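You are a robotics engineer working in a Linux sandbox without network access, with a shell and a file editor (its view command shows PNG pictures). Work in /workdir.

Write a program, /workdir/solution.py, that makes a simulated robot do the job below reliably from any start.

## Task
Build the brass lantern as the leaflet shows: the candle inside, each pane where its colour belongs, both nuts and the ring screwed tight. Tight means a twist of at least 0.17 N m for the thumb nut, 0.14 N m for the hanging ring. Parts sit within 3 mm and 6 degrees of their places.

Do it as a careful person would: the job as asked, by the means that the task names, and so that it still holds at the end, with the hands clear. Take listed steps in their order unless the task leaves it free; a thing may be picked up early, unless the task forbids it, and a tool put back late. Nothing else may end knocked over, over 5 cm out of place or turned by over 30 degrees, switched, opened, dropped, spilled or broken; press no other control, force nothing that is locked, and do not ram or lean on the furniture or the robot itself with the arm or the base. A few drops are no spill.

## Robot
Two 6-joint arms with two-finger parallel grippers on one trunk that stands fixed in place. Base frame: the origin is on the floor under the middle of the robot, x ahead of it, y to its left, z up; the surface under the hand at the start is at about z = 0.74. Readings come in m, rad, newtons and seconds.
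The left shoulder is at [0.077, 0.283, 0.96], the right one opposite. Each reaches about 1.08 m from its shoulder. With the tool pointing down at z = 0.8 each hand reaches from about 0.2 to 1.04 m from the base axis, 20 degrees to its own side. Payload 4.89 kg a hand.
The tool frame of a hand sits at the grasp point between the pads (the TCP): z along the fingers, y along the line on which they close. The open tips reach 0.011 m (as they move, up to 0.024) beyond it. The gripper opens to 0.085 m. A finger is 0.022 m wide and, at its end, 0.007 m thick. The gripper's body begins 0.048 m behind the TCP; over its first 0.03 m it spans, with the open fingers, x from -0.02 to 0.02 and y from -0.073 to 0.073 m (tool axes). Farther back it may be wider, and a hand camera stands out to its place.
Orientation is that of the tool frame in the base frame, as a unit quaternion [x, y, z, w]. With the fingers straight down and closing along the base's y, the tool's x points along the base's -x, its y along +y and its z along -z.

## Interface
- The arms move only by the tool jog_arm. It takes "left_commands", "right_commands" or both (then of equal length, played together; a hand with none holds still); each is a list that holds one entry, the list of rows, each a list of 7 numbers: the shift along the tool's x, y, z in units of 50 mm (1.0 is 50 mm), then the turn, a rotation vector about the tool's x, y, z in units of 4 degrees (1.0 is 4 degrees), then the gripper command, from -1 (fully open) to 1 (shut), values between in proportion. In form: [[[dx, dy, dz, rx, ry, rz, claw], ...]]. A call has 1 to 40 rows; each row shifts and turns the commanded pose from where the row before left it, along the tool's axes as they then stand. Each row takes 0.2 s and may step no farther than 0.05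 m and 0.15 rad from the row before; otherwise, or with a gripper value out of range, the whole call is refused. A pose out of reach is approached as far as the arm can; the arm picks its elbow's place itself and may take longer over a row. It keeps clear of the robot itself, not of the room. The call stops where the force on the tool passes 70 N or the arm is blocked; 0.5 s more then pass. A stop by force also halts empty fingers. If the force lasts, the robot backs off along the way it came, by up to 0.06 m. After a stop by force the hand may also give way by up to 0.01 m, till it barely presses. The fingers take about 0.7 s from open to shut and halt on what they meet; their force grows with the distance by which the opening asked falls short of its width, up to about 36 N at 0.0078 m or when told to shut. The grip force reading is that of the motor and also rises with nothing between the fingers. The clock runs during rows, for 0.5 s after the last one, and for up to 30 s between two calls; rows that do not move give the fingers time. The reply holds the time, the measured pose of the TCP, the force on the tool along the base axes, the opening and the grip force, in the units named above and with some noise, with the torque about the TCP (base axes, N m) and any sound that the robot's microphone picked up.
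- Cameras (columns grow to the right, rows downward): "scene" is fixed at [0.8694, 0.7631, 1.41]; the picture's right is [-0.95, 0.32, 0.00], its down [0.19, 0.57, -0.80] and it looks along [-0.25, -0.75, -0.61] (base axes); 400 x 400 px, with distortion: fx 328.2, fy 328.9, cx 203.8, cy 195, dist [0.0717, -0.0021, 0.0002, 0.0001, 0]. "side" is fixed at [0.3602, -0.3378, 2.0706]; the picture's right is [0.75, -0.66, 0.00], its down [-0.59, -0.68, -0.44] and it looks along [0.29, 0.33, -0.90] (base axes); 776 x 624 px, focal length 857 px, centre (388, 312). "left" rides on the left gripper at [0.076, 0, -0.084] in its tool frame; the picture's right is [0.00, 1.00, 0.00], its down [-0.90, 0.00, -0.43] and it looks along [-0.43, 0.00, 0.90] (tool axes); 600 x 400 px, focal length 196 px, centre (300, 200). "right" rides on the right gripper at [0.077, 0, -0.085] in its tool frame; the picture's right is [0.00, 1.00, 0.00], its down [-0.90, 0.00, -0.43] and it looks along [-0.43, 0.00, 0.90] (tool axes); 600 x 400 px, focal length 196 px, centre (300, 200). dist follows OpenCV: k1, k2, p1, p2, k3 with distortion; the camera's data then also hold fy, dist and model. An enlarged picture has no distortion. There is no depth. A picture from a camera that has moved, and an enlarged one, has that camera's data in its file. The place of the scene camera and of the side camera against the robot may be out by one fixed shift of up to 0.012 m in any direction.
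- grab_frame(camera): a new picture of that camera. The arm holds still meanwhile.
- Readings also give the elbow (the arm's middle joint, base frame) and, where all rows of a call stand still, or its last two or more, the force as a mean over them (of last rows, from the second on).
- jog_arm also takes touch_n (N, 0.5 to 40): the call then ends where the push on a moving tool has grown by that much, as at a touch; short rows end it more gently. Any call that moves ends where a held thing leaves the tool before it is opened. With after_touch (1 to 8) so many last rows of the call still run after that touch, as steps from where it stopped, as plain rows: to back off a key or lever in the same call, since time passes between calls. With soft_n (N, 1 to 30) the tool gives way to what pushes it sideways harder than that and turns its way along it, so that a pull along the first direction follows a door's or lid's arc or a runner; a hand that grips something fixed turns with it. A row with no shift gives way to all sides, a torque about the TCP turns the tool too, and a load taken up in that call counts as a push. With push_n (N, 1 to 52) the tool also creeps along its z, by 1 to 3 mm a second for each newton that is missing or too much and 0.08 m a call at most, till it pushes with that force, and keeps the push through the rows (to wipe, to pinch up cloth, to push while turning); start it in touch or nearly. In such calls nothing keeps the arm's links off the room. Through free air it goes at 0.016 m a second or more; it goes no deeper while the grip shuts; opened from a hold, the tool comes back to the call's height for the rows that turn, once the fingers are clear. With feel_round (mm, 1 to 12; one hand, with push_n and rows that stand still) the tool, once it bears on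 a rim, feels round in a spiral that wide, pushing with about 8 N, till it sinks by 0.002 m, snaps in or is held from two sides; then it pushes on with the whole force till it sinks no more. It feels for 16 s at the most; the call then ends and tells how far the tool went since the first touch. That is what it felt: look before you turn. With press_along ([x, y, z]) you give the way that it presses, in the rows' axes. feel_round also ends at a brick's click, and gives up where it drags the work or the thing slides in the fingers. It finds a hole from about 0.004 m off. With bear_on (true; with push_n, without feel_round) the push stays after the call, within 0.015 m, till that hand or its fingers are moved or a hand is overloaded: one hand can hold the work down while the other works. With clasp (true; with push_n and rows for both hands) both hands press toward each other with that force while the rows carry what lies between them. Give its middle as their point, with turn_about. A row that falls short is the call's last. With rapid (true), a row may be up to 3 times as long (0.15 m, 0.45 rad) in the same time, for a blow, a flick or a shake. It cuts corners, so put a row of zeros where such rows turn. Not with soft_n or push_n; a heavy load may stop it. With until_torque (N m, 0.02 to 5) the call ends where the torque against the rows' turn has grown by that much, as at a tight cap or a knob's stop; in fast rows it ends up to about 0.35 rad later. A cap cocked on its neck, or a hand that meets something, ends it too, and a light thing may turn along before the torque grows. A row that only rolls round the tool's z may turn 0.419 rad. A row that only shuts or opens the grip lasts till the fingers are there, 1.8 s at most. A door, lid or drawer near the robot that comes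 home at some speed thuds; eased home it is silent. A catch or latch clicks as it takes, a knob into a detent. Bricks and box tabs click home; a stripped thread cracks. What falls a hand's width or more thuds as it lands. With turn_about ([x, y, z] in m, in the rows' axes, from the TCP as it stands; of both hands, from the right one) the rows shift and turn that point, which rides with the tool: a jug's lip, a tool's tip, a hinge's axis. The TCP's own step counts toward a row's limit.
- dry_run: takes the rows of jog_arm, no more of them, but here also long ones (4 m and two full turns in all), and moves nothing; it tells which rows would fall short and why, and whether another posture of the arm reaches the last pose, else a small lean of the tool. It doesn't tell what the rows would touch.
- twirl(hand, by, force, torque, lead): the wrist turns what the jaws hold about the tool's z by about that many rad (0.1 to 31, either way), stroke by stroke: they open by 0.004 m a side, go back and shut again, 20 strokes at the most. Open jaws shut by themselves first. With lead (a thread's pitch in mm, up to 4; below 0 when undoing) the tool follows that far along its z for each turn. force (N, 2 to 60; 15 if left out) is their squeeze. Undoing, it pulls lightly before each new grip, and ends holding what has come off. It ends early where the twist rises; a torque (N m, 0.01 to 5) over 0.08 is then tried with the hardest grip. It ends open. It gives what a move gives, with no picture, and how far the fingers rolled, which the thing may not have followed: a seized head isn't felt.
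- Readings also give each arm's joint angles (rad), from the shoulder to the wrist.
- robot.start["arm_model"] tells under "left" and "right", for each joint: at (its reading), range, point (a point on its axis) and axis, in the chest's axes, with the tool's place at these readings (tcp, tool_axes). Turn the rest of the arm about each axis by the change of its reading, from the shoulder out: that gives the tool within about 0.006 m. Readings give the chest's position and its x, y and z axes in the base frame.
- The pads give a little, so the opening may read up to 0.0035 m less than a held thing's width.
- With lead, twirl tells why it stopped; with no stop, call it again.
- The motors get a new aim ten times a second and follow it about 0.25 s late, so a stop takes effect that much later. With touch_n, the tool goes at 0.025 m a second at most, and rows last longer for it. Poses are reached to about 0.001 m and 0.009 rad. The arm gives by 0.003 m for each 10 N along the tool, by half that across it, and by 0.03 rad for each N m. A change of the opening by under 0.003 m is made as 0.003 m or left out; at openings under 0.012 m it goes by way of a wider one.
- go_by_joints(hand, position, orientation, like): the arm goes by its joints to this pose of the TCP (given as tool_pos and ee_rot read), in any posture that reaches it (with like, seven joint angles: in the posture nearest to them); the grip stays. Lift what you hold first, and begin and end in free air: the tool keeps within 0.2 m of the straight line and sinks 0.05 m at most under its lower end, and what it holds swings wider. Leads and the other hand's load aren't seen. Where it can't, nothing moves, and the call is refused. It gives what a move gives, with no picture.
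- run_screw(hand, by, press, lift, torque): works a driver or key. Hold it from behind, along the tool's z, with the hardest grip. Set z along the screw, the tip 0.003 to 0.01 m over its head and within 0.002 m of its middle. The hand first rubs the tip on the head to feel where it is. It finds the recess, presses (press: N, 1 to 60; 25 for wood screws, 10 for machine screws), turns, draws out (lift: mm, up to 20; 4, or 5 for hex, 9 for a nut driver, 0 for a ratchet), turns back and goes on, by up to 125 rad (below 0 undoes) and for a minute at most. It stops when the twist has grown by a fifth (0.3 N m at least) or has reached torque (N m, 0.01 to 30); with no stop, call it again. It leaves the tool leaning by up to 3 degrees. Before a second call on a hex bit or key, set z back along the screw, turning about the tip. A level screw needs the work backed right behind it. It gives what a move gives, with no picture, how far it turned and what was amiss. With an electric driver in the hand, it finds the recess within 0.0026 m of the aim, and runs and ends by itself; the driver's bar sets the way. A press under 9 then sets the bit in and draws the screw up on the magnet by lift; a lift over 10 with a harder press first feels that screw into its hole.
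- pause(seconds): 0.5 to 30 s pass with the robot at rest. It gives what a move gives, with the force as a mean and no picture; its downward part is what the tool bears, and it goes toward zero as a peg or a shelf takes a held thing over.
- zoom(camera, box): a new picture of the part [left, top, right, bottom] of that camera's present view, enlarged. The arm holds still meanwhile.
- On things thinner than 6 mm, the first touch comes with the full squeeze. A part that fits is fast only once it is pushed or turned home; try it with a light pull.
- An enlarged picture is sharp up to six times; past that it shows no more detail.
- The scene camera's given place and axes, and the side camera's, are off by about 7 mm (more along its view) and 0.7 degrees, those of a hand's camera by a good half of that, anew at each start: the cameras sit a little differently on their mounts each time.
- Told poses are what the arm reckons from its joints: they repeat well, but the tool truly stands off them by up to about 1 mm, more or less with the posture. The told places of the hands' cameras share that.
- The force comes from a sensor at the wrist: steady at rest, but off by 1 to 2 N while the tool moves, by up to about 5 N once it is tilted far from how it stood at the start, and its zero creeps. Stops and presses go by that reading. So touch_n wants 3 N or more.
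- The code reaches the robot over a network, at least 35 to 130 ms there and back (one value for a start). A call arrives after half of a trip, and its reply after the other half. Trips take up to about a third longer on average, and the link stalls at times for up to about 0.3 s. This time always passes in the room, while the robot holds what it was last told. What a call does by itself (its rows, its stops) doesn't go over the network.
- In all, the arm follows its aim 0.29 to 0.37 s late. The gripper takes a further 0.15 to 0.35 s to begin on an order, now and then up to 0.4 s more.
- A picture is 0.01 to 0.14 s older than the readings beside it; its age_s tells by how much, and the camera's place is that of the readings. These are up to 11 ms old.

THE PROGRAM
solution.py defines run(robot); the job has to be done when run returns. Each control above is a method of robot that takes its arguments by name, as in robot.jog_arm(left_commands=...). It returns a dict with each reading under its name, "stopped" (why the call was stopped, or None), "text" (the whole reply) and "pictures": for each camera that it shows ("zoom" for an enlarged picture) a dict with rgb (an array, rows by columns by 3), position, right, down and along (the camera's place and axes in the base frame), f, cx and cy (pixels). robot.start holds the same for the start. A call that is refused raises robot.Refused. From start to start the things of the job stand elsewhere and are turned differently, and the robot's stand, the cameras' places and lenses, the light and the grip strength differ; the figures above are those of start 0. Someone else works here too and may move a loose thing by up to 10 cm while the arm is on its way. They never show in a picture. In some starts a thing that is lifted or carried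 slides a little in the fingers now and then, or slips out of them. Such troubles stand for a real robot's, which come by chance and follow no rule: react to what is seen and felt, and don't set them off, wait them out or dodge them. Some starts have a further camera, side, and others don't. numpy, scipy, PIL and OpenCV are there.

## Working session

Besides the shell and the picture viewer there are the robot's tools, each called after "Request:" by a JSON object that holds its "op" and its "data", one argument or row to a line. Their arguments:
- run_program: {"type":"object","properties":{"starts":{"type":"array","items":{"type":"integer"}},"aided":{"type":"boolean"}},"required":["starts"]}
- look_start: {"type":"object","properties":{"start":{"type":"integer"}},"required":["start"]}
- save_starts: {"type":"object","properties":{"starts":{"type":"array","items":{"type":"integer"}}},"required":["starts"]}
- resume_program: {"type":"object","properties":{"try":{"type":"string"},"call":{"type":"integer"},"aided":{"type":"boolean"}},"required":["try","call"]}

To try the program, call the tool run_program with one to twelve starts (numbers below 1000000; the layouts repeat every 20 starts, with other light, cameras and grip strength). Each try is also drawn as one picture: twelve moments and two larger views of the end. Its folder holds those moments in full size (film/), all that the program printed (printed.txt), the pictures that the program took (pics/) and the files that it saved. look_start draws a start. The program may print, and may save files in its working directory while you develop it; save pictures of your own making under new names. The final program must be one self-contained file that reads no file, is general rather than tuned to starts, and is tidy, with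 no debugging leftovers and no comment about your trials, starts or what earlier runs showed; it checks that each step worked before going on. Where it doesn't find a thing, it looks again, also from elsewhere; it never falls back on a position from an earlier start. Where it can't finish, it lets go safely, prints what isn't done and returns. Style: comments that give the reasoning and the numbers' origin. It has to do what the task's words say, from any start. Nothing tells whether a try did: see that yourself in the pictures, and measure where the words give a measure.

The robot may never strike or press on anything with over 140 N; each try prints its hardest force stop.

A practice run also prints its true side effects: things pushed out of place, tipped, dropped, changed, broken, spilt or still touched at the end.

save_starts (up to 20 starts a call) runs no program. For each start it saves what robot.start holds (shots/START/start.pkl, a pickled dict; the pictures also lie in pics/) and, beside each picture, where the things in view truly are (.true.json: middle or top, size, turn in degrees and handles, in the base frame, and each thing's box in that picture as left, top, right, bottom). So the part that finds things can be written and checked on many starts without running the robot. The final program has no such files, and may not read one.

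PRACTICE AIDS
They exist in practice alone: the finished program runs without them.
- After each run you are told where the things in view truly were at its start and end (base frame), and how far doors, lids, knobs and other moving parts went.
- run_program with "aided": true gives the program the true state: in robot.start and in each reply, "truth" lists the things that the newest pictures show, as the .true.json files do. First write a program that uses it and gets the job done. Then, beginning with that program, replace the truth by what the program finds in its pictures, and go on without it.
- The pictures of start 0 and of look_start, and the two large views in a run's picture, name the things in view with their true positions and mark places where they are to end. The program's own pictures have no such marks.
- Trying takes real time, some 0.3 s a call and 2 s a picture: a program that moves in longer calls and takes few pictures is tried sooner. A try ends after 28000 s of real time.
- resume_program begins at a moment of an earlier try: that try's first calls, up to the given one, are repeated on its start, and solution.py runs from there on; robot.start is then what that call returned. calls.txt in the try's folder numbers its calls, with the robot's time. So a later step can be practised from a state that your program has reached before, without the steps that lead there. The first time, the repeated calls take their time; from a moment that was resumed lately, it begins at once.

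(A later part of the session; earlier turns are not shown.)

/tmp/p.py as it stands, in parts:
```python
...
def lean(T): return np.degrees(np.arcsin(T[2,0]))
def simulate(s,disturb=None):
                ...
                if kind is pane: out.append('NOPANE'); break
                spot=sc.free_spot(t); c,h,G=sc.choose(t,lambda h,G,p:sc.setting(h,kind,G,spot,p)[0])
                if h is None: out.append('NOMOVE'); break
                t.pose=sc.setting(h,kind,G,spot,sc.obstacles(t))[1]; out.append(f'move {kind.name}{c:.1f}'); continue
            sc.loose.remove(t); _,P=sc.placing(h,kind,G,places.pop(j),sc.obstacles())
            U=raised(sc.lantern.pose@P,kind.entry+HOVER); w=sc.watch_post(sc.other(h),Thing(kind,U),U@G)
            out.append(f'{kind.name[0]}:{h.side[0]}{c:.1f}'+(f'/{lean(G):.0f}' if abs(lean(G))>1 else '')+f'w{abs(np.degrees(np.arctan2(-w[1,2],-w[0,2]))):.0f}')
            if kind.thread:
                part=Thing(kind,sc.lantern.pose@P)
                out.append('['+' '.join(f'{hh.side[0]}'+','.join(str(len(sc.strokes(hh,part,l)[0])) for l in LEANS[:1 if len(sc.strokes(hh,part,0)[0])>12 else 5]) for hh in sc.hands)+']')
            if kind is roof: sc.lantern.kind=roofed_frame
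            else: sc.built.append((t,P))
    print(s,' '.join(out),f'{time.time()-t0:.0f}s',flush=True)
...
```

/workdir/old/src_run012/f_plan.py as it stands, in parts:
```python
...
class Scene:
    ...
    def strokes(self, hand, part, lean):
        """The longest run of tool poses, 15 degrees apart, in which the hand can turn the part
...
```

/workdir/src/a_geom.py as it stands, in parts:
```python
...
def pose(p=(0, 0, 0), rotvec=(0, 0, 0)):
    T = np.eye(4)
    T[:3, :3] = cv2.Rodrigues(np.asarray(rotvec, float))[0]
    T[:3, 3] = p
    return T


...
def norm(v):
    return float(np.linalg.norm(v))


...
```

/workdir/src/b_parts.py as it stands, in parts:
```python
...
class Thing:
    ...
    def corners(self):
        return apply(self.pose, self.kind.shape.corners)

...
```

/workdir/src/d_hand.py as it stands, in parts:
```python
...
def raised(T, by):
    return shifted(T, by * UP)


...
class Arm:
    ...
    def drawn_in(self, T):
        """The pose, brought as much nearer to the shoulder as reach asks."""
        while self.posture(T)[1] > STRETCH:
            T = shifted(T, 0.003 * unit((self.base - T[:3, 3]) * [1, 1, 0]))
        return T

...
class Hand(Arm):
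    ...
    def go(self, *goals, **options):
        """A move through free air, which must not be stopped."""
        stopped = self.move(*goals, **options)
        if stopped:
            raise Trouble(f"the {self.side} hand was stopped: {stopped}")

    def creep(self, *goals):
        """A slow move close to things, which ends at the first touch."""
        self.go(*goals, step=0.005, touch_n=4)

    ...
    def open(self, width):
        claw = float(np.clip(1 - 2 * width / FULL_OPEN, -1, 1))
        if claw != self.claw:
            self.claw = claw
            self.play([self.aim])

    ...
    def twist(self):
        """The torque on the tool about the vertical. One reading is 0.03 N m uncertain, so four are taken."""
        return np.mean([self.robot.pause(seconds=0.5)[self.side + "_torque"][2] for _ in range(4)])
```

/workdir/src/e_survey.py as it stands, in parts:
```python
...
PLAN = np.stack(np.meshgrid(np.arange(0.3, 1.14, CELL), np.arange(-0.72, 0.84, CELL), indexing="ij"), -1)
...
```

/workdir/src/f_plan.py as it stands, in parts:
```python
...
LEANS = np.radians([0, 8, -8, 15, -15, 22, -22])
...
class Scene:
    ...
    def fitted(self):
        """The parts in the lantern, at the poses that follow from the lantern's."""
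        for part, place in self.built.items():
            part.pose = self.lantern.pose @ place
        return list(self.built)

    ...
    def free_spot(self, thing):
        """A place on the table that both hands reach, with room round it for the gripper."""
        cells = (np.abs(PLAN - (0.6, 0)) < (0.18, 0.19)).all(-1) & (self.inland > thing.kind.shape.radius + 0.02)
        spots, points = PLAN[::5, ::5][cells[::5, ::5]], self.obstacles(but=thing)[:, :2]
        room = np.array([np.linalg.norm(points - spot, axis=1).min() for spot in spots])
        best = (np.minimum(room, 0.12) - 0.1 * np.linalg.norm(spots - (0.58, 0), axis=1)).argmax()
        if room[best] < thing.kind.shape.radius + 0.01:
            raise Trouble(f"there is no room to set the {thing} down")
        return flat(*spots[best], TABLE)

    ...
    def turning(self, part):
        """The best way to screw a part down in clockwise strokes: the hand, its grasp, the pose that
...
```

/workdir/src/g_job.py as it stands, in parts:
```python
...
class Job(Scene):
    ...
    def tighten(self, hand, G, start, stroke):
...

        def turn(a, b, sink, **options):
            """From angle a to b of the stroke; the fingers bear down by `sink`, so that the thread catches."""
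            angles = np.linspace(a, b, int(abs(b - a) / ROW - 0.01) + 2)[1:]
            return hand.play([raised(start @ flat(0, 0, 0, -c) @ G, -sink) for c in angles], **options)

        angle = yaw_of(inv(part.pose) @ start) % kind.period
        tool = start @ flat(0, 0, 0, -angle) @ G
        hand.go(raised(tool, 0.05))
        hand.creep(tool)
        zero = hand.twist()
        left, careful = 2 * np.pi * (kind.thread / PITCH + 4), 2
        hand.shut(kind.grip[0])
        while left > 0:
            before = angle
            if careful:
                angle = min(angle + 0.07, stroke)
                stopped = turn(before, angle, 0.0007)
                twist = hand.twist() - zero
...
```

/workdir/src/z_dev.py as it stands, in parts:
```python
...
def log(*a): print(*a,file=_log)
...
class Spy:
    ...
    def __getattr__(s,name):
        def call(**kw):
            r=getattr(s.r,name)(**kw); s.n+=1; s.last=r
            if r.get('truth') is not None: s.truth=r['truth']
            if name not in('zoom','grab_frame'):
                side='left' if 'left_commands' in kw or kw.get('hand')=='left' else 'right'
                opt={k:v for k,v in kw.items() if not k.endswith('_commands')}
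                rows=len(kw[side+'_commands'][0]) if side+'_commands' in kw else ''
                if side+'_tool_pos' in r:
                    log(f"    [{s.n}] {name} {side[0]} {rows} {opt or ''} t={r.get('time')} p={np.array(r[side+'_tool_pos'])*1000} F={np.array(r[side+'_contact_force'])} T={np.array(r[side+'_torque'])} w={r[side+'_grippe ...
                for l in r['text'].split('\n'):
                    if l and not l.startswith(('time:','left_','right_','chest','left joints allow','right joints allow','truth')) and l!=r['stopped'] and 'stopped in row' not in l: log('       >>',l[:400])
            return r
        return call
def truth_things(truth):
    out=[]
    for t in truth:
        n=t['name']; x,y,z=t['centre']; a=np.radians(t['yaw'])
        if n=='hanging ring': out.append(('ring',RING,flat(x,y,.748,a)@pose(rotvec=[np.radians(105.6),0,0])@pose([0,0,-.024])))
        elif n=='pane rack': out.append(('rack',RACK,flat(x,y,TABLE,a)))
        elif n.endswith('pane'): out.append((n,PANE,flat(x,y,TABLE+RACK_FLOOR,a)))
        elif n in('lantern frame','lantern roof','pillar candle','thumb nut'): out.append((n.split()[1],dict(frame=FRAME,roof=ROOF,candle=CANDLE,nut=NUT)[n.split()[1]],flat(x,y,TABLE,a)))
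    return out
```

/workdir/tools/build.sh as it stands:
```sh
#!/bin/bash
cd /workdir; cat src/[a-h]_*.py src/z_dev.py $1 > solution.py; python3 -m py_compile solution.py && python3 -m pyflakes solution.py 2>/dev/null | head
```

```bash
cd /workdir; python3 - <<'E'
def sub(f,a,b):
    s=open(f).read(); assert s.count(a)==1,(f,a,s.count(a))
    open(f,'w').write(s.replace(a,b))
sub('src/f_plan.py','''        cells = (np.abs(PLAN - (0.6, 0)) < (0.18, 0.19)).all(-1) & (self.inland > thing.kind.shape.radius + 0.02)
''','''        radius = np.linalg.norm(thing.kind.shape.corners[:, :2], axis=1).max()
        cells = (np.abs(PLAN - (0.6, 0)) < (0.18, 0.19)).all(-1) & (self.inland > radius + 0.03)
''')
sub('src/f_plan.py','if room[best] < thing.kind.shape.radius + 0.01:','if room[best] < radius + 0.015:')
sub('src/g_job.py','''        hand.go(raised(tool, 0.05))
        hand.creep(tool)
''','''        hand.go(hand.drawn_in(raised(tool, 0.05)))
        hand.creep(hand.drawn_in(raised(tool, 0.025)), tool)
''')
sub('/tmp/p.py','''                part=Thing(kind,sc.lantern.pose@P)
                out.append('['+' '.join(f'{hh.side[0]}'+','.join(str(len(sc.strokes(hh,part,l)[0])) for l in LEANS[:1 if len(sc.strokes(hh,part,0)[0])>12 else 5]) for hh in sc.hands)+']')
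''','''                sc.built[t]=P; sc.fitted(); t1=time.time(); hh,GG,st,ang=sc.turning(t); out.append(f'[{hh.side[0]} {lean(GG):.0f} {np.degrees(ang):.0f} {time.time()-t1:.1f}s]')
''')
sub('/tmp/p.py','sc.built.append((t,P))','sc.built[t]=P')
s=open('src/z_dev.py').read()
s=s.replace("def truth_things","""def OVERDO(hand,turn,angle,stroke,zero): pass
def truth_things""")
s=s.replace("""                if side+'_tool_pos' in r:
""","""                if name=='pause': log(f"    [{s.n}] pause L F={np.array(r['left_contact_force'])} Tz={r['left_torque'][2]}  R F={np.array(r['right_contact_force'])} Tz={r['right_torque'][2]}")
                elif side+'_tool_pos' in r:
""")
open('src/z_dev.py','w').write(s)
E
cat > src/y_exp.py <<'E'


def OVERDO(hand,turn,angle,stroke,zero):
    if hand.width>0.01: return
    for k in range(8):
        if angle+0.07>stroke: return
        turn(angle,angle+0.07,0.0007); angle+=0.07; t=hand.twist()-zero; log('OVERDO',round(t,3))
        if t>0.45: return
E
tools/build.sh src/y_exp.py; export OMP_NUM_THREADS=1 OPENBLAS_NUM_THREADS=1; (python3 /tmp/p.py 20 21 22 23 24 25 26 27 28 29 > /tmp/o1 2>&1 & python3 /tmp/p.py 30 31 32 33 34 35 36 37 38 39 > /tmp/o2 2>&1; wait); cat /tmp/o1 /tmp/o2
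```

```text
20 c:l2.1w90 p:l1.8w90 p:r2.6w105 p:l2.0w75 p:r3.6w135 p:l1.9w135 p:r3.3w60 r:l1.8w90 n:l0.6w90 [l -0 315 1.5s] n:l0.7w60 [l -0 300 2.4s] lying l3.3/-8,-0 gap24 set0.0[ 0.62 -0.06] r:l3.0w90 [l -0 300 1.7s] 18s
21 c:l2.1w90 p:l1.7w135 p:r2.4w60 p:l1.7w90 p:r1.8w105 p:l1.9w60 p:r2.1w135 r:r0.6w120 n:l0.5w135 [l -0 315 2.4s] n:l0.5w120 [l -0 300 2.5s] lying r2.0/-0,0 gap38 set0.6[ 0.53 -0.06] r:l2.9w135 [l -0 315 2.0s] 21s
22 c:l2.1w105 p:l1.8w135 p:l2.1w135 p:l1.6w120 p:r2.4w75 p:l1.7w60 p:r2.3w135 r:r1.1w120 n:l0.8w135 [l -0 300 2.4s] n:l2.1/15w135 [l -0 300 2.4s] lying r2.5/-0,0 gap14 set1.1[ 0.57 -0.1 ] r:l3.4w90 [l -0 300 2.0s] 23s
23 c:l2.1w120 p:l1.8w90 p:r2.6w120 p:l1.9w135 p:r5.5/-15w135 p:r1.7w90 p:l2.6w120 r:r0.7/-8w120 n:l0.7w135 [l -0 300 1.8s] n:r2.2w135 [r -0 300 2.1s] lying l2.4/-0,0 gap50 set0.0[0.59 0.  ] r:r2.9/-8w105 [r -0 315 1.5s] 24s
24 c:l2.1w120 p:l1.8w90 p:r3.3/-8w120 p:r2.4w135 p:l5.8/-15w135 p:r2.0w90 p:l2.6w120 r:r1.3/-8w120 n:l0.7w135 [l -0 300 1.6s] n:r2.1w135 [r -0 300 1.7s] lying l2.0/-0,0 gap19 set0.0[0.62 0.  ] r:l3.1/-8w135 [l -0 300 1.1s] 20s
25 c:r2.1w75 p:r1.8w135 p:l2.2w75 p:r2.2w60 p:l2.4w135 p:r1.8w90 p:l1.8w105 r:r0.0w135 n:l0.6w120 [r -0 315 2.6s] n:r0.7w75 [r -0 315 2.2s] lying r2.8/-0,-0 gap12 set0.0[0.54 0.03] r:r2.8w135 [r -0 300 1.9s] 24s
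26 c:l2.2w105 p:r1.7w135 p:l1.8w60 p:l1.8w135 p:r2.1w135 p:l1.5w120 p:r1.8w75 r:r0.0w120 n:l0.6w135 [l -0 300 2.6s] n:r1.0w135 [r -0 315 2.6s] lying r2.3/-0,-0 gap31 set0.0[0.45 0.  ] r:l2.4w120 [r -0 300 2.0s] 25s
27 c:r2.1w90 p:l1.7w135 p:r2.0w60 p:r1.6w105 p:l1.7w90 p:r1.7w135 p:l2.0w60 r:r0.2w135 n:l0.5w135 [l -0 315 2.3s] n:l0.6w135 [r -0 315 2.6s] lying r3.4/-8,8 gap15 set0.9[ 0.51 -0.09] r:r2.5w120 [r -0 315 2.3s] 21s
28 c:l2.1w120 p:l1.6w135 p:r6.6/22w75 p:l1.7w75 p:r2.8w120 p:l1.9w135 p:r4.6/-8w135 r:r0.3w135 n:l0.5w105 [l -0 315 2.1s] n:l0.7w105 [r -0 300 2.2s] lying r6.5/22,-0 gap14 set1.5[ 0.62 -0.15] r:r2.6w135 [l -0 300 1.9s] 18s
29 c:l2.1w120 p:l1.8w75 p:l2.5w75 p:l2.0w135 p:r3.4w135 p:l1.8w105 p:r3.0w75 r:l1.4w105 n:l0.6w135 [l -0 315 2.3s] n:l0.7w135 [l -0 315 1.2s] lying l2.2/-0,-0 gap20 set0.0[ 0.57 -0.04] r:l3.0w105 [l -0 300 2.0s] 19s
30 c:l2.3w75 p:l2.2w135 p:r2.3w75 p:l1.8w90 p:r2.8w105 p:r3.3w135 p:l3.4w60 r:r1.7/-8w135 n:r1.0w135 [l -0 300 2.4s] n:l1.6/-8w120 [l -0 315 1.0s] lying r2.4/-0,-0 gap33 set0.0[0.59 0.  ] r:l2.3w135 [l -0 315 1.3s] 22s
31 c:l2.1w105 p:l1.6w105 p:r3.8w90 p:l1.8w90 p:r4.1w135 p:l1.8w135 p:r2.8w75 r:l1.7w135 n:l0.6w90 [l -0 300 1.3s] n:l2.2/-8w75 [l -0 315 2.5s] lying l2.3/-0,-0 gap48 set0.0[ 0.62 -0.06] r:l2.9w105 [l -0 300 1.7s] 23s
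32 c:l2.4w120 p:l1.8w75 p:r1.8w120 p:l1.9w135 p:r2.3w135 p:l1.7w120 p:r1.9w75 r:r0.5w120 n:l0.7w135 [l -0 300 2.6s] n:l0.9w135 [r -0 300 2.5s] lying r4.8/-0,8 gap7 set0.3[ 0.51 -0.03] r:l2.6w105 [l -0 315 2.2s] 26s
33 c:l2.1w135 p:l1.8w135 p:r1.9w60 p:r1.7w120 p:l1.8w75 p:l2.0w135 p:r2.1w135 r:r0.4w105 n:l0.5w120 [l -0 315 2.7s] n:l0.6w120 [l -0 300 2.6s] lying l2.1/-0,-0 gap30 set0.0[ 0.51 -0.13] r:r2.6w135 [l -0 300 2.2s] 22s
34 c:l2.1w75 p:l1.7w135 p:l1.8w135 p:l1.7w90 p:r2.5w105 p:l2.0w60 p:r2.8w135 r:r1.4w120 n:l0.5w120 [l -0 315 2.7s] n:l1.2w120 [l -0 300 2.6s] lying r2.3/-0,-0 gap17 set0.8[ 0.57 -0.07] r:l3.0w135 [l -0 300 2.3s] 27s
35 c:l2.1w120 p:l1.8w75 p:l2.4w60 p:l1.9w135 p:r3.1w135 p:l1.8w120 p:r2.7w75 r:r1.4w135 n:l0.7w135 [l -0 300 2.6s] n:l3.5/-22w120 [l -0 300 2.7s] lying r3.2/-0,8 gap14 set0.9[ 0.57 -0.09] r:l3.2w105 [l -0 315 2.0s] 37s
36 c:l2.1w90 p:l2.1w135 p:r2.2w75 p:l1.7w105 p:r1.8w105 p:r2.6w135 p:l3.0w60 r:r1.3/-8w135 n:r1.0w135 [l -0 315 2.7s] n:l1.5w135 [l -0 300 1.3s] lying r4.0/-0,0 gap9 set0.0[0.57 0.  ] r:l2.3w105 [l -0 300 1.7s] 21s
37 c:l2.1w90 p:r1.7w135 p:l1.9w60 p:l1.6w135 p:r2.1w60 p:l1.6w105 p:r1.7w105 r:r0.3w90 n:r0.7w75 [r -0 300 2.1s] n:l1.3w135 [l -0 300 2.5s] lying r3.4/-0,-8 gap28 set1.4[ 0.57 -0.13] r:r2.6w135 [l -0 315 1.7s] 21s
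38 c:l2.1w90 p:r2.3w75 p:l2.7w135 p:l1.7w105 p:r2.3w90 p:l1.9w75 p:r4.3/-8w135 r:r1.4/-8w120 n:l0.5w135 [l -0 300 2.3s] n:l2.0/-8w105 [l -15 165 0.7s] lying r2.0/-0,0 gap50 set0.0[0.59 0.  ] r:l2.4w105 [l -0 300 1.6s] 18s
39 c:l2.1w90 p:l1.7w135 p:r2.4w60 p:l1.7w105 p:r1.9w90 p:l1.9w60 p:r2.1w135 r:r0.8w120 n:l0.5w135 [l -0 300 2.7s] n:l0.5w135 [l -0 315 2.8s] lying r2.3/-0,-0 gap50 set1.2[ 0.53 -0.12] r:r3.3w135 [l -0 300 2.3s] 23s
```

Request:
{"op": "run_program", "data": {
  "starts": [38,32,28,23]
}}

```text
start 38: the program did not end by itself; ended at 12280 s after 10559 calls; force stops 0; side effects: none; picture: runs/013_start38/film.png
truly, at the start (base frame, m): lantern frame middle [0.798, 0.045, 0.814], turned 178.0 degrees; green pane middle [0.829, 0.338, 0.802], turned -80.0 degrees; red pane middle [0.842, 0.264, 0.802], turned -80.0 degrees; blue pane middle [0.855, 0.191, 0.802], turned -80.0 degrees; red pane middle [0.824, -0.15, 0.802], turned -88.0 degrees; blue pane middle [0.828, -0.225, 0.802], turned -88.0 degrees; green pane middle [0.831, -0.3, 0.802], turned -88.0 degrees; pillar candle middle [0.722, 0.275, 0.776], turned -7.0 degrees; lantern roof middle [0.635, -0.216, 0.781], turned 41.0 degrees; thumb nut middle [0.696, 0.221, 0.755], turned 54.0 degrees; thumb nut middle [0.583, 0.432, 0.755], turned -8.0 degrees; hanging ring middle [0.642, -0.016, 0.748], turned 125.0 degrees; pane rack middle [0.828, -0.225, 0.753], turned -88.0 degrees; pane rack middle [0.842, 0.264, 0.753], turned -80.0 degrees
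truly, at the end (base frame, m): lantern frame middle [0.789, 0.012, 0.814], turned 154.0 degrees; green pane middle [0.811, 0.057, 0.818], turned -25.0 degrees; red pane middle [0.839, 0.015, 0.818], turned -86.0 degrees; blue pane middle [0.76, 0.053, 0.818], turned 35.0 degrees; red pane middle [0.739, 0.009, 0.818], turned 95.0 degrees; blue pane middle [0.817, -0.03, 0.818], turned -146.0 degrees; green pane middle [0.767, -0.034, 0.818], turned -25.0 degrees; pillar candle middle [0.788, 0.012, 0.8], turned -33.0 degrees; lantern roof middle [0.788, 0.012, 0.915], turned -25.0 degrees; thumb nut middle [0.716, 0.046, 0.892], turned -64.0 degrees; thumb nut middle [0.583, 0.432, 0.755], turned -8.0 degrees; hanging ring middle [0.642, -0.016, 0.748], turned 125.0 degrees; pane rack middle [0.842, 0.264, 0.753], turned -80.0 degrees; leaflet middle [1.024, 0.061, 0.873], turned -96.0 degrees; pane rack middle [0.827, -0.225, 0.753], turned -88.0 degrees

start 32: the program did not end by itself; ended at 11485 s after 10147 calls; force stops 0; side effects: lantern nut0 is still touched; picture: runs/013_start32/film.png
truly, at the start (base frame, m): lantern frame middle [0.691, 0.047, 0.814], turned -88.0 degrees; green pane middle [0.793, 0.399, 0.802], turned -99.0 degrees; red pane middle [0.782, 0.325, 0.802], turned -99.0 degrees; blue pane middle [0.77, 0.251, 0.802], turned -99.0 degrees; red pane middle [0.693, -0.187, 0.802], turned -79.0 degrees; blue pane middle [0.707, -0.261, 0.802], turned -79.0 degrees; green pane middle [0.721, -0.335, 0.802], turned -79.0 degrees; pillar candle middle [0.568, 0.022, 0.776], turned 98.0 degrees; lantern roof middle [0.565, -0.214, 0.781], turned 94.0 degrees; thumb nut middle [0.68, 0.331, 0.755], turned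 -100.0 degrees; thumb nut middle [0.572, 0.144, 0.755], turned 101.0 degrees; hanging ring middle [0.738, -0.096, 0.748], turned 114.0 degrees; pane rack middle [0.782, 0.325, 0.753], turned -99.0 degrees; pane rack middle [0.707, -0.261, 0.753], turned -79.0 degrees
truly, at the end (base frame, m): lantern frame middle [0.711, 0.041, 0.814], turned -116.0 degrees; green pane middle [0.756, 0.018, 0.818], turned 64.0 degrees; red pane middle [0.707, 0.091, 0.818], turned -176.0 degrees; blue pane middle [0.752, 0.069, 0.818], turned 124.0 degrees; red pane middle [0.715, -0.009, 0.818], turned 4.0 degrees; blue pane middle [0.67, 0.012, 0.818], turned -56.0 degrees; green pane middle [0.666, 0.062, 0.818], turned 64.0 degrees; pillar candle middle [0.711, 0.041, 0.8], turned -2.0 degrees; lantern roof middle [0.711, 0.04, 0.915], turned 64.0 degrees; thumb nut middle [0.676, -0.031, 0.892], turned 93.0 degrees; thumb nut middle [0.746, 0.113, 0.892], turned -39.0 degrees; hanging ring middle [0.738, -0.096, 0.748], turned 114.0 degrees; pane rack middle [0.707, -0.261, 0.753], turned -79.0 degrees; leaflet middle [0.984, -0.019, 0.873], turned -89.0 degrees; pane rack middle [0.782, 0.325, 0.753], turned -99.0 degrees

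start 28: the program ran to its end; ended at 743 s after 376 calls; force stops 0; side effects: none; picture: runs/013_start28/film.png
truly, at the start (base frame, m): lantern frame middle [0.747, 0.015, 0.814], turned 23.0 degrees; green pane middle [0.92, 0.345, 0.802], turned -111.0 degrees; red pane middle [0.894, 0.275, 0.802], turned -111.0 degrees; blue pane middle [0.867, 0.204, 0.802], turned -111.0 degrees; red pane middle [0.914, -0.071, 0.802], turned -83.0 degrees; blue pane middle [0.923, -0.145, 0.802], turned -83.0 degrees; green pane middle [0.933, -0.22, 0.802], turned -83.0 degrees; pillar candle middle [0.79, 0.15, 0.776], turned 98.0 degrees; lantern roof middle [0.738, -0.245, 0.781], turned -68.0 degrees; thumb nut middle [0.682, 0.222, 0.755], turned -119.0 degrees; thumb nut middle [0.616, 0.23, 0.755], turned 145.0 degrees; hanging ring middle [0.894, 0.005, 0.748], turned -1.0 degrees
truly, at the end (base frame, m): lantern frame middle [0.747, 0.015, 0.814], turned 23.0 degrees; green pane middle [0.727, 0.062, 0.818], turned -157.0 degrees; red pane middle [0.778, 0.055, 0.818], turned 143.0 degrees; blue pane middle [0.712, 0.199, 0.742], turned -51.0 degrees; red pane middle [0.716, -0.025, 0.818], turned -37.0 degrees; blue pane middle [0.924, -0.145, 0.802], turned -83.0 degrees; green pane middle [0.766, -0.031, 0.818], turned 23.0 degrees; pillar candle middle [0.747, 0.015, 0.8], turned 46.0 degrees; lantern roof middle [0.738, -0.245, 0.781], turned -68.0 degrees; thumb nut middle [0.681, 0.222, 0.755], turned -119.0 degrees; thumb nut middle [0.616, 0.23, 0.755], turned 145.0 degrees; hanging ring middle [0.894, 0.005, 0.748], turned -1.0 degrees; pane rack middle [0.894, 0.275, 0.753], turned -111.0 degrees
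Stopped, because the blue pane does not go in. Not done: put in the blue pane; put in the blue pane; put in the roof; put in the nut; put in the nut; put in the ring.
The hands are not clear, because the blue pane slipped out of the left hand.

start 23: the program ran to its end; ended at 677 s after 338 calls; force stops 0; side effects: none; picture: runs/013_start23/film.png
truly, at the start (base frame, m): lantern frame middle [0.805, 0.003, 0.814], turned -91.0 degrees; green pane middle [0.759, 0.38, 0.802], turned -102.0 degrees; red pane middle [0.743, 0.307, 0.802], turned -102.0 degrees; blue pane middle [0.727, 0.233, 0.802], turned -102.0 degrees; red pane middle [0.818, -0.195, 0.802], turned -68.0 degrees; blue pane middle [0.846, -0.265, 0.802], turned -68.0 degrees; green pane middle [0.874, -0.335, 0.802], turned -68.0 degrees; pillar candle middle [0.615, 0.066, 0.776], turned -38.0 degrees; lantern roof middle [0.664, -0.298, 0.781], turned -119.0 degrees; thumb nut middle [0.85, 0.148, 0.755], turned -96.0 degrees; thumb nut middle [0.617, 0.151, 0.755], turned 112.0 degrees; hanging ring middle [0.626, -0.05, 0.748], turned 13.0 degrees; pane rack middle [0.743, 0.307, 0.753], turned -102.0 degrees; pane rack middle [0.846, -0.265, 0.753], turned -68.0 degrees
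truly, at the end (base frame, m): lantern frame middle [0.805, 0.003, 0.814], turned -91.0 degrees; green pane middle [0.761, 0.38, 0.802], turned -102.0 degrees; red pane middle [0.781, 0.047, 0.818], turned -151.0 degrees; blue pane middle [0.727, 0.233, 0.802], turned -102.0 degrees; red pane middle [0.83, -0.041, 0.818], turned 29.0 degrees; blue pane middle [0.846, -0.265, 0.802], turned -68.0 degrees; green pane middle [0.874, -0.335, 0.802], turned -68.0 degrees; pillar candle middle [0.805, 0.003, 0.8], turned -53.0 degrees; lantern roof middle [0.664, -0.298, 0.781], turned -119.0 degrees; thumb nut middle [0.85, 0.148, 0.755], turned -96.0 degrees; thumb nut middle [0.617, 0.151, 0.755], turned 112.0 degrees; hanging ring middle [0.626, -0.05, 0.748], turned 13.0 degrees
Stopped, because the green pane does not go in. Not done: put in the green pane; put in the green pane; put in the blue pane; put in the blue pane; put in the roof; put in the nut; put in the nut; put in the ring.
```

```bash
cd /workdir; for s in 38 32; do echo == $s; grep -v '^    \[' runs/013_start$s/log.txt | grep '^TWIST\|^TROUBLE' | head -120 | awk '{printf "%s:%s ", $2, $3}'; echo; done; grep -n 'TWIST' runs/013_start38/log.txt | head -3
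```

```text
== 38
-0.005:59.69 -0.008:59.62 0.065:21.55 0.1:21.48 0.115:21.41 0.09:21.34 0.11:21.27 0.068:21.2 0.098:21.13 0.113:21.06 0.092:20.99 0.1:20.92 0.058:20.85 0.092:20.78 0.088:20.71 0.075:20.64 0.045:20.57 0.058:20.5 0.11:20.43 0.125:20.36 0.085:20.29 0.042:20.22 0.065:20.15 0.095:20.08 0.125:20.01 0.083:19.94 0.06:19.87 0.11:19.8 0.14:19.73 0.115:19.66 0.098:19.59 0.108:19.52 0.105:19.45 0.15:19.38 0.135:19.31 0.12:19.24 0.108:19.17 0.125:19.1 0.15:19.03 0.115:18.96 0.083:18.89 0.13:18.82 0.128:18.75 0.128:18.68 0.1:18.61 0.07:18.54 0.09:18.47 0.11:18.4 0.125:18.33 0.118:18.26 0.07:18.19 0.132:18.12 0.112:18.05 0.103:17.98 0.115:17.91 0.15:17.84 0.168:17.77 0.145:17.7 0.12:17.63 0.14:17.56 0.158:17.49 0.13:17.42 0.148:17.35 0.08:17.28 0.082:17.21 0.18:17.14 0.132:17.07 0.09:17.0 0.065:16.93 0.125:16.86 0.165:16.79 0.152:16.72 0.105:16.65 0.135:16.58 0.165:16.51 0.148:16.44 0.14:16.37 0.095:16.3 0.132:16.23 0.175:16.16 0.158:16.09 0.173:16.02 0.11:15.95 0.115:15.88 0.112:15.81 0.142:15.74 0.095:15.67 0.068:15.6 0.142:15.53 0.13:15.46 0.06:15.39 0.042:15.32 0.105:15.25 0.158:15.18 0.162:15.11 0.115:15.04 0.115:14.97 0.158:14.9 0.138:14.83 0.11:14.76 0.025:14.69 0.11:14.62 0.115:14.55 0.113:14.48 0.105:14.41 0.028:14.34 0.125:14.25 0.118:14.18 0.105:14.11 0.045:14.04 0.088:13.97 0.13:13.9 0.13:13.83 0.132:13.76 0.055:13.69 0.108:13.62 0.168:13.55 0.17:13.48 0.115:13.41 0.15:13.34 
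== 32
the:red 0.018:59.69 0.012:59.62 0.048:22.09 0.085:22.02 0.073:21.95 0.07:21.88 0.085:21.81 0.148:21.74 0.12:21.67 0.12:21.6 0.125:21.53 0.128:21.46 0.152:21.39 0.132:21.32 0.145:21.25 0.122:21.18 0.118:21.11 0.158:21.04 0.162:20.97 0.145:20.9 0.12:20.83 0.135:20.76 0.142:20.69 0.195:20.62 0.145:20.55 0.122:20.48 0.12:20.41 0.162:20.34 0.192:20.27 0.135:20.2 0.12:20.13 0.112:20.06 0.152:19.99 0.162:19.92 0.152:19.85 0.118:19.78 0.105:19.71 0.195:19.64 0.162:19.57 0.14:19.5 0.15:19.43 0.183:19.36 0.165:19.29 0.155:19.22 0.105:19.15 0.162:19.08 0.182:19.01 0.155:18.94 0.142:18.87 0.122:18.8 0.195:18.73 0.162:18.66 0.14:18.59 0.132:18.52 0.108:18.45 0.152:18.38 0.2:18.31 0.165:18.24 0.168:18.17 0.162:18.1 0.182:18.03 0.18:17.96 0.165:17.89 0.015:17.82 0.078:17.75 0.122:17.68 0.103:17.61 0.073:17.54 0.015:17.47 0.085:17.4 0.125:17.33 0.158:17.26 0.103:17.19 -0.012:17.12 0.185:17.05 0.108:16.98 0.095:16.91 0.018:16.84 0.14:16.75 0.205:16.68 0.145:16.61 0.148:16.54 0.13:16.47 0.19:16.4 0.238:16.33 0.165:16.26 0.165:16.19 0.178:16.12 0.19:16.05 0.19:15.98 0.188:15.91 0.152:15.84 0.185:15.77 0.2:15.7 0.145:15.63 0.17:15.56 0.17:15.49 0.158:15.42 0.195:15.35 0.165:15.28 0.15:15.21 0.178:15.14 0.21:15.07 0.15:15.0 0.14:14.93 0.08:14.86 0.135:14.79 0.19:14.72 0.14:14.67 0.15:14.6 0.19:14.53 0.165:14.46 0.185:14.39 0.173:14.32 0.162:14.25 0.2:14.18 0.242:14.11 0.178:14.04 0.145:13.97 
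352:TWIST -0.005 59.69
358:TWIST -0.008 59.62
393:TWIST 0.065 21.55
```

```bash
cd /workdir; grep -v '^    \[' runs/013_start23/log.txt | cut -c1-150 | sed -n '17,200p' | grep -v '^SIDE\|^OWN' | head -110
```

```text
FOUND frame [805.58   2.08]; roof [ 663.37 -298.91]; rack [744.07 306.31]; rack [ 846.39 -266.09]; blue pane [727.91 233.07]; red pane [744.07 306.31]
PLAN candle 0 2.1 left
LOCATE 009_locate_candle candle q 0.89  moved [-0.37 -0.4   0.  ] [-0.  0. -0.]
HELD 012_held_candle candle q 0.9 [0.9, 0.91] moved [ 0.15 -0.14  0.95] [-0.15 -0.2  -0.01]
MISS [0.16 0.18 0.35] [-0.23 -0.21 -0.02]
TOUCH 0.4
SEEN 015_seen_candle candle q 0.94  moved [-0.08  0.02  0.35] [-0. -0.  0.]
PLAN red pane 0 1.8 left
LOCATE 016_locate_pane red pane q 0.9  moved [ 0.24 -0.08  0.  ] [-0.02  0.   -0.5 ]
HELD 019_held_pane pane q 0.81 [0.78, 0.87] moved [-0.15  0.4   0.67] [0.16 0.34 0.39]
MISS [-0.28  0.07  0.46] [0.2  0.48 0.55]
HELD 023_held_pane pane q 0.8 [0.77, 0.86] moved [-0.17 -0.28  0.22] [-0.17  0.04  0.31]
MISS [ 0.13 -0.38  0.21] [-0.12  0.    0.43]
TOUCH 0.6
SEEN 026_seen_pane pane q 0.61  moved [-0.01 -0.   -0.43] [-0.  0. -0.]
PLAN red pane 0 2.6 right
LOCATE 027_locate_pane red pane q 0.84  moved [-0.08  1.85  0.  ] [ 0.89 -0.    0.22]
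HELD 030_held_pane pane q 0.81 [0.76, 0.92] moved [ 1.22 -0.34  1.3 ] [-0.22 -0.36 -0.15]
MISS [0.12 0.4  1.01] [-0.2  -0.32  0.27]
TOUCH 0.6
SEEN 033_seen_pane pane q 0.66  moved [-0.01 -0.    0.22] [ 0. -0.  0.]
PLAN green pane 0 1.9 left
LOCATE 034_locate_pane green pane q 0.93  moved [0.08 0.61 0.  ] [0.04 0.   0.62]
HELD 037_held_pane pane q 0.77 [0.79, 0.73] moved [ 0.2  -1.11  1.13] [-0.46 -0.07 -0.88]
MISS [-0.22 -1.56  0.78] [-0.58 -0.05 -1.32]
HELD 041_held_pane pane q 0.79 [0.8, 0.79] moved [-0.7   1.06  1.37] [0.52 0.3  0.83]
MISS [-0.75  0.6   0.99] [0.51 0.4  0.7 ]
HELD 045_held_pane pane q 0.78 [0.78, 0.78] moved [ 0.11 -0.2   0.98] [-0.05 -0.13 -0.28]
MISS [0.09 0.4  0.77] [ 0.07 -0.1  -0.27]
TOUCH 3.1
PUSHED 3.1
HELD 049_held_pane pane q 0.76 [0.75, 0.77] moved [ 1.05 -1.24  1.38] [-0.55 -0.27 -0.88]
MISS [ 1.18 -1.73  1.19] [-0.56 -0.23 -0.97]
HELD 053_held_pane pane q 0.77 [0.77, 0.75] moved [-0.9   1.41 -1.5 ] [0.58 0.11 1.17]
MISS [-1.24  1.31 -1.39] [0.55 0.14 1.06]
HELD 057_held_pane pane q 0.77 [0.77, 0.76] moved [ 0.12 -0.59  0.63] [-0.21  0.13 -0.54]
MISS [-0.14 -0.77  0.83] [-0.29  0.11 -0.44]
TOUCH 3.7
PUSHED 3.7
HELD 061_held_pane pane q 0.75 [0.75, 0.77] moved [-0.22  0.52 -0.66] [ 0.09 -0.21  0.8 ]
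MISS [ 0.2   0.26 -1.15] [ 0.13 -0.31  0.89]
HELD 065_held_pane pane q 0.75 [0.74, 0.76] moved [ 1.06 -1.44  1.53] [-0.59 -0.11 -1.14]
MISS [ 1.19 -1.54  1.27] [-0.74 -0.16 -1.13]
HELD 069_held_pane pane q 0.76 [0.78, 0.75] moved [-1.    1.51 -1.64] [0.69 0.2  0.98]
MISS [-1.31  1.9  -1.42] [0.82 0.26 0.79]
HELD 073_held_pane pane q 0.77 [0.76, 0.78] moved [-0.24 -0.09  0.16] [ 0.02  0.12 -0.35]
MISS [-0.05 -0.04 -0.  ] [-0.03  0.09 -0.33]
TOUCH 3.0
PUSHED 3.0
TROUBLE the green pane does not go in
LANTERN 0.8191521564723959 [-0.18 -0.34 -0.  ] [-0.    0.   -0.35]
HELD 081_held_pane pane q 0.78 [0.81, 0.74] moved [0.23 0.11 0.19] [-0.02 -0.12  0.33]
MISS [-0.06  0.58  0.22] [-0.1  -0.17 -0.01]
TOUCH 3.4
PUSHED 3.3
HELD 085_held_pane pane q 0.76 [0.78, 0.74] moved [-0.18  0.04 -0.1 ] [ 0.02  0.09 -0.01]
MISS [-0.76  0.43 -0.18] [ 0.1   0.23 -0.19]
HELD 089_held_pane pane q 0.79 [0.83, 0.74] moved [-0.04  0.07 -0.41] [ 0.03 -0.03  0.07]
MISS [ 0.11  0.05 -0.26] [-0.02 -0.11 -0.05]
TOUCH 2.5
PUSHED 2.5
HELD 093_held_pane pane q 0.79 [0.82, 0.73] moved [ 0.23 -0.04  0.19] [-0.03 -0.11  0.05]
MISS [ 0.54 -0.11 -0.12] [-0.07 -0.32 -0.05]
TOUCH 3.1
PUSHED 3.0
TROUBLE the green pane does not go in
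LANTERN 0.7913625988576722 [-0.46  0.12 -0.  ] [-0.    0.   -0.62]
HELD 101_held_pane pane q 0.8 [0.82, 0.77] moved [-0.01 -0.06  0.09] [-0.02  0.03 -0.08]
MISS [ 0.36 -0.02  0.21] [-0.07  0.05 -0.73]
HELD 105_held_pane pane q 0.78 [0.8, 0.75] moved [ 0.04  0.06 -0.15] [ 0.03 -0.06  0.  ]
MISS [-0.34 -0.12  0.02] [-0.03 -0.03 -0.16]
TOUCH 3.0
PUSHED 3.0
HELD 109_held_pane pane q 0.75 [0.76, 0.74] moved [-0.06 -0.03  0.04] [-0.01  0.12 -0.05]
MISS [-0.2  -0.12 -0.22] [-0.06  0.1  -0.37]
TOUCH 3.0
PUSHED 3.0
HELD 113_held_pane pane q 0.78 [0.8, 0.75] moved [-0.1   0.05  0.29] [0.03 0.   0.08]
MISS [-0.13 -0.31 -0.05] [-0.05  0.1   0.41]
TOUCH 3.1
PUSHED 3.0
TROUBLE the green pane does not go in
LANTERN 0.8061638154395063 [-0.14 -0.3  -0.  ] [-0.    0.   -0.42]
HELD 121_held_pane pane q 0.76 [0.76, 0.76] moved [ 0.05 -0.08 -0.28] [-0.03 -0.13 -0.11]
MISS [-0.27  0.61 -0.29] [ 0.09 -0.13 -0.58]
TOUCH 2.9
PUSHED 2.9
HELD 125_held_pane pane q 0.8 [0.82, 0.77] moved [-0.07  0.02  0.47] [ 0.09  0.14 -0.32]
MISS [-0.15 -1.47  0.26] [-0.19  0.21 -0.46]
HELD 129_held_pane pane q 0.79 [0.79, 0.79] moved [-0.1   0.09 -0.36] [-0.02 -0.07  0.31]
MISS [-0.21  0.16 -0.42] [ 0.12 -0.07  0.36]
TOUCH 2.9
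PUSHED 2.9
HELD 133_held_pane pane q 0.76 [0.75, 0.77] moved [ 0.38 -0.33  0.26] [-0.13 -0.06 -0.34]
MISS [ 0.37 -0.33  0.07] [ 0.14 -0.2   0.11]
TOUCH 3.2
PUSHED 3.2
TROUBLE the green pane does not go in
LANTERN 0.8471186956431932 [-0.24 -0.13 -0.  ] [-0.    0.   -0.34]
HELD 141_held_pane pane q 0.77 [0.77, 0.75] moved [-0.18  0.23 -0.03] [0.05 0.04 0.35]
MISS [-0.12  1.03  0.16] [0.09 0.   0.15]
HELD 145_held_pane pane q 0.75 [0.77, 0.73] moved [-0.1  -0.1  -0.12] [ 0.03  0.16 -0.33]
MISS [-0.34  0.25 -0.04] [ 0.09  0.15 -0.17]
TOUCH 3.2
PUSHED 3.2
HELD 149_held_pane pane q 0.73 [0.71, 0.77] moved [ 0.05 -0.17  0.11] [-0.05  0.13 -0.22]
MISS [-0.21  0.04  0.03] [ 0.13  0.24 -0.34]
TOUCH 3.2
PUSHED 3.2
HELD 153_held_pane pane q 0.74 [0.72, 0.78] moved [ 0.01 -0.05  0.12] [ 0.01 -0.01 -0.25]
```

```bash
cd /workdir; sed -n '380,440p' runs/013_start38/log.txt | cut -c1-210; grep -h '>>' runs/013_start3[28]/log.txt | cut -c1-150 | sed 's/[0-9.]\+/N/g' | sort | uniq -c | sort -rn | head
```

```text
    [302] jog_arm l 1  t=638.3 p=[717.8  47.2 917.4] F=[0.4 0.5 0.1] T=[-0.08  0.07  0.01] w=35.7 q7=-2.583
    [303] jog_arm l 20  t=643.1 p=[717.3  46.8 918.5] F=[ 1.2 -0.1  0.4] T=[0.01 0.19 0.  ] w=35.7 q7=2.646
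    [304] jog_arm l 1  t=644.4 p=[717.5  47.1 918.7] F=[2.3 0.9 0.5] T=[0.02 0.17 0.02] w=24.8 q7=2.644
    [305] jog_arm l 20 {'until_torque': 0.1} t=649.6 p=[717.6  47.  917.5] F=[0.9 0.9 0.3] T=[-0.12  0.09  0.01] w=24.8 q7=-2.587
    [306] jog_arm l 1  t=650.9 p=[717.6  47.  917.5] F=[0.7 1.2 0.3] T=[-0.17  0.1   0.01] w=35.7 q7=-2.587
    [307] jog_arm l 20  t=655.7 p=[717.4  46.9 918.7] F=[0.6 0.7 1.1] T=[-0.1   0.09  0.  ] w=35.7 q7=2.649
    [308] jog_arm l 1  t=657.2 p=[717.4  47.2 918.4] F=[1.4 1.6 1.7] T=[-0.09  0.12  0.  ] w=24.8 q7=2.648
    [309] jog_arm l 20 {'until_torque': 0.1} t=659.6 p=[717.4  47.1 918. ] F=[ 1.4 -0.3  0.5] T=[ 0.01  0.17 -0.22] w=24.8 q7=0.916 STOP stopped in row 9 (left hand): the torque grew by the amount asked; the co
    [310] jog_arm l 1  t=660.5 p=[717.4  47.1 918. ] F=[ 0.4 -0.2  0.9] T=[-0.05  0.06  0.23] w=24.8 q7=0.866
    [311] pause L F=[0.4 0.1 0.6] Tz=0.12  R F=[-0.4 -0.1 -0.1] Tz=0.0
    [312] pause L F=[0.  0.2 0.8] Tz=0.06  R F=[-0.2  0.  -0.1] Tz=0.01
    [313] pause L F=[0.1 0.5 0.8] Tz=0.06  R F=[-0.6  0.2  0.1] Tz=0.0
    [314] pause L F=[0.4 0.4 1. ] Tz=0.05  R F=[-0.3 -0.2  0. ] Tz=0.0
TWIST 0.065 21.55
    [315] jog_arm l 1  t=666.2 p=[717.5  47.1 918. ] F=[1.3 0.3 1.4] T=[-0.01  0.17  0.32] w=24.8 q7=0.792
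    [316] pause L F=[0.7 0.5 1.5] Tz=0.18  R F=[-0.4  0.2 -0.4] Tz=0.01
    [317] pause L F=[ 1.5 -0.1  0.9] Tz=0.09  R F=[-0.2 -0.1 -0.1] Tz=0.0
    [318] pause L F=[1.6 0.6 1. ] Tz=0.09  R F=[-0.5  0.  -0.2] Tz=0.01
    [319] pause L F=[1.6 0.2 1.2] Tz=0.07  R F=[-0.2 -0.1  0. ] Tz=0.01
TWIST 0.1 21.48
    [320] jog_arm l 1  t=671.7 p=[717.5  47.2 918. ] F=[1.6 0.3 1.4] T=[-0.04  0.21  0.34] w=24.8 q7=0.726
    [321] pause L F=[1.  0.1 1. ] Tz=0.18  R F=[-0.5  0.1  0. ] Tz=0.01
    [322] pause L F=[1.  0.2 2.2] Tz=0.12  R F=[-0.3  0.  -0.1] Tz=0.01
    [323] pause L F=[0.6 0.  1.9] Tz=0.09  R F=[-0.1  0.  -0.1] Tz=0.0
    [324] pause L F=[1.  0.6 2. ] Tz=0.1  R F=[-0.2  0.2 -0.1] Tz=0.0
TWIST 0.115 21.41
    [325] jog_arm l 1  t=677.3 p=[717.5  47.2 918. ] F=[1.1 0.1 1.1] T=[-0.02  0.16  0.31] w=24.8 q7=0.653
    [326] pause L F=[1.2 0.1 1. ] Tz=0.14  R F=[-0.2  0.1  0.1] Tz=0.0
    [327] pause L F=[1.1 0.7 1.7] Tz=0.1  R F=[-0.3  0.4  0.2] Tz=0.0
    [328] pause L F=[1.7 0.2 1. ] Tz=0.08  R F=[-0.4  0.1  0.2] Tz=0.01
    [329] pause L F=[1.3 0.8 1.7] Tz=0.07  R F=[-0.2  0.4  0.3] Tz=0.01
TWIST 0.09 21.34
    [330] jog_arm l 1  t=682.8 p=[717.5  47.2 918. ] F=[0.9 0.5 1.8] T=[-0.08  0.11  0.22] w=24.8 q7=0.583
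    [331] pause L F=[0.8 0.4 2.1] Tz=0.16  R F=[-0.5  0.3  0. ] Tz=0.02
    [332] pause L F=[0.6 0.7 1.7] Tz=0.12  R F=[-0.2  0.3  0.3] Tz=0.0
    [333] pause L F=[0.4 0.7 2.4] Tz=0.11  R F=[-0.2  0.4  0.2] Tz=0.0
    [334] pause L F=[0.7 0.4 1.6] Tz=0.08  R F=[-0.3  0.4  0.3] Tz=0.01
TWIST 0.11 21.27
    [335] jog_arm l 1  t=688.3 p=[717.6  47.3 918. ] F=[1.  0.6 1. ] T=[-0.11  0.13  0.22] w=24.8 q7=0.511
    [336] pause L F=[1.4 0.3 1.1] Tz=0.11  R F=[-0.4  0.2  0.1] Tz=0.01
    [337] pause L F=[1.4 0.5 0.7] Tz=0.07  R F=[-0.3  0.4  0.1] Tz=0.01
    [338] pause L F=[0.2 0.7 1.3] Tz=0.08  R F=[-0.2  0.1  0. ] Tz=0.01
    [339] pause L F=[0.7 0.8 1.1] Tz=0.04  R F=[-0.1  0.2  0.2] Tz=0.0
TWIST 0.068 21.2
    [340] jog_arm l 1  t=693.9 p=[717.6  47.3 918. ] F=[1.5 0.3 1.3] T=[-0.05  0.15  0.26] w=24.8 q7=0.445
    [341] pause L F=[0.6 0.9 1.8] Tz=0.17  R F=[-0.4  0.4  0.2] Tz=0.01
    [342] pause L F=[1.7 0.2 1.1] Tz=0.09  R F=[-0.2  0.4  0.2] Tz=0.01
    [343] pause L F=[1.7 0.9 1.3] Tz=0.1  R F=[-0.2  0.3  0.3] Tz=0.01
    [344] pause L F=[ 0.8 -0.2  1.2] Tz=0.06  R F=[-0.4  0.3  0.1] Tz=0.01
TWIST 0.098 21.13
    [345] jog_arm l 1  t=699.4 p=[717.7  47.3 918. ] F=[ 1.2 -0.9  1. ] T=[0.13 0.13 0.32] w=24.8 q7=0.377
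    [346] pause L F=[ 0.8 -1.2  0.9] Tz=0.2  R F=[-0.3  0.1  0.5] Tz=0.0
    [347] pause L F=[ 0.9 -1.2  0.9] Tz=0.12  R F=[-0.2  0.3  0.2] Tz=0.01
    [348] pause L F=[ 0.7 -0.9  0.8] Tz=0.09  R F=[-0.4  0.2  0.3] Tz=0.0
    [349] pause L F=[ 2.1 -1.2  1.3] Tz=0.07  R F=[-0.2  0.1  0.3] Tz=0.01
TWIST 0.113 21.06
    [350] jog_arm l 1  t=705.0 p=[717.7  47.3 918. ] F=[ 1.2 -0.1  1.4] T=[0.   0.12 0.28] w=24.8 q7=0.304
    [351] pause L F=[ 0.8 -0.1  1. ] Tz=0.16  R F=[-0.6  0.2  0.2] Tz=0.0
    [352] pause L F=[0.  0.1 1.8] Tz=0.11  R F=[-0.1  0.2 -0.1] Tz=0.0
    [353] pause L F=[ 0.9 -0.5  1. ] Tz=0.08  R F=[-0.4  0.1  0.1] Tz=0.01
    [354] pause L F=[ 2.3 -0.2  1. ] Tz=0.05  R F=[-0.2 -0.1  0.3] Tz=0.01
```

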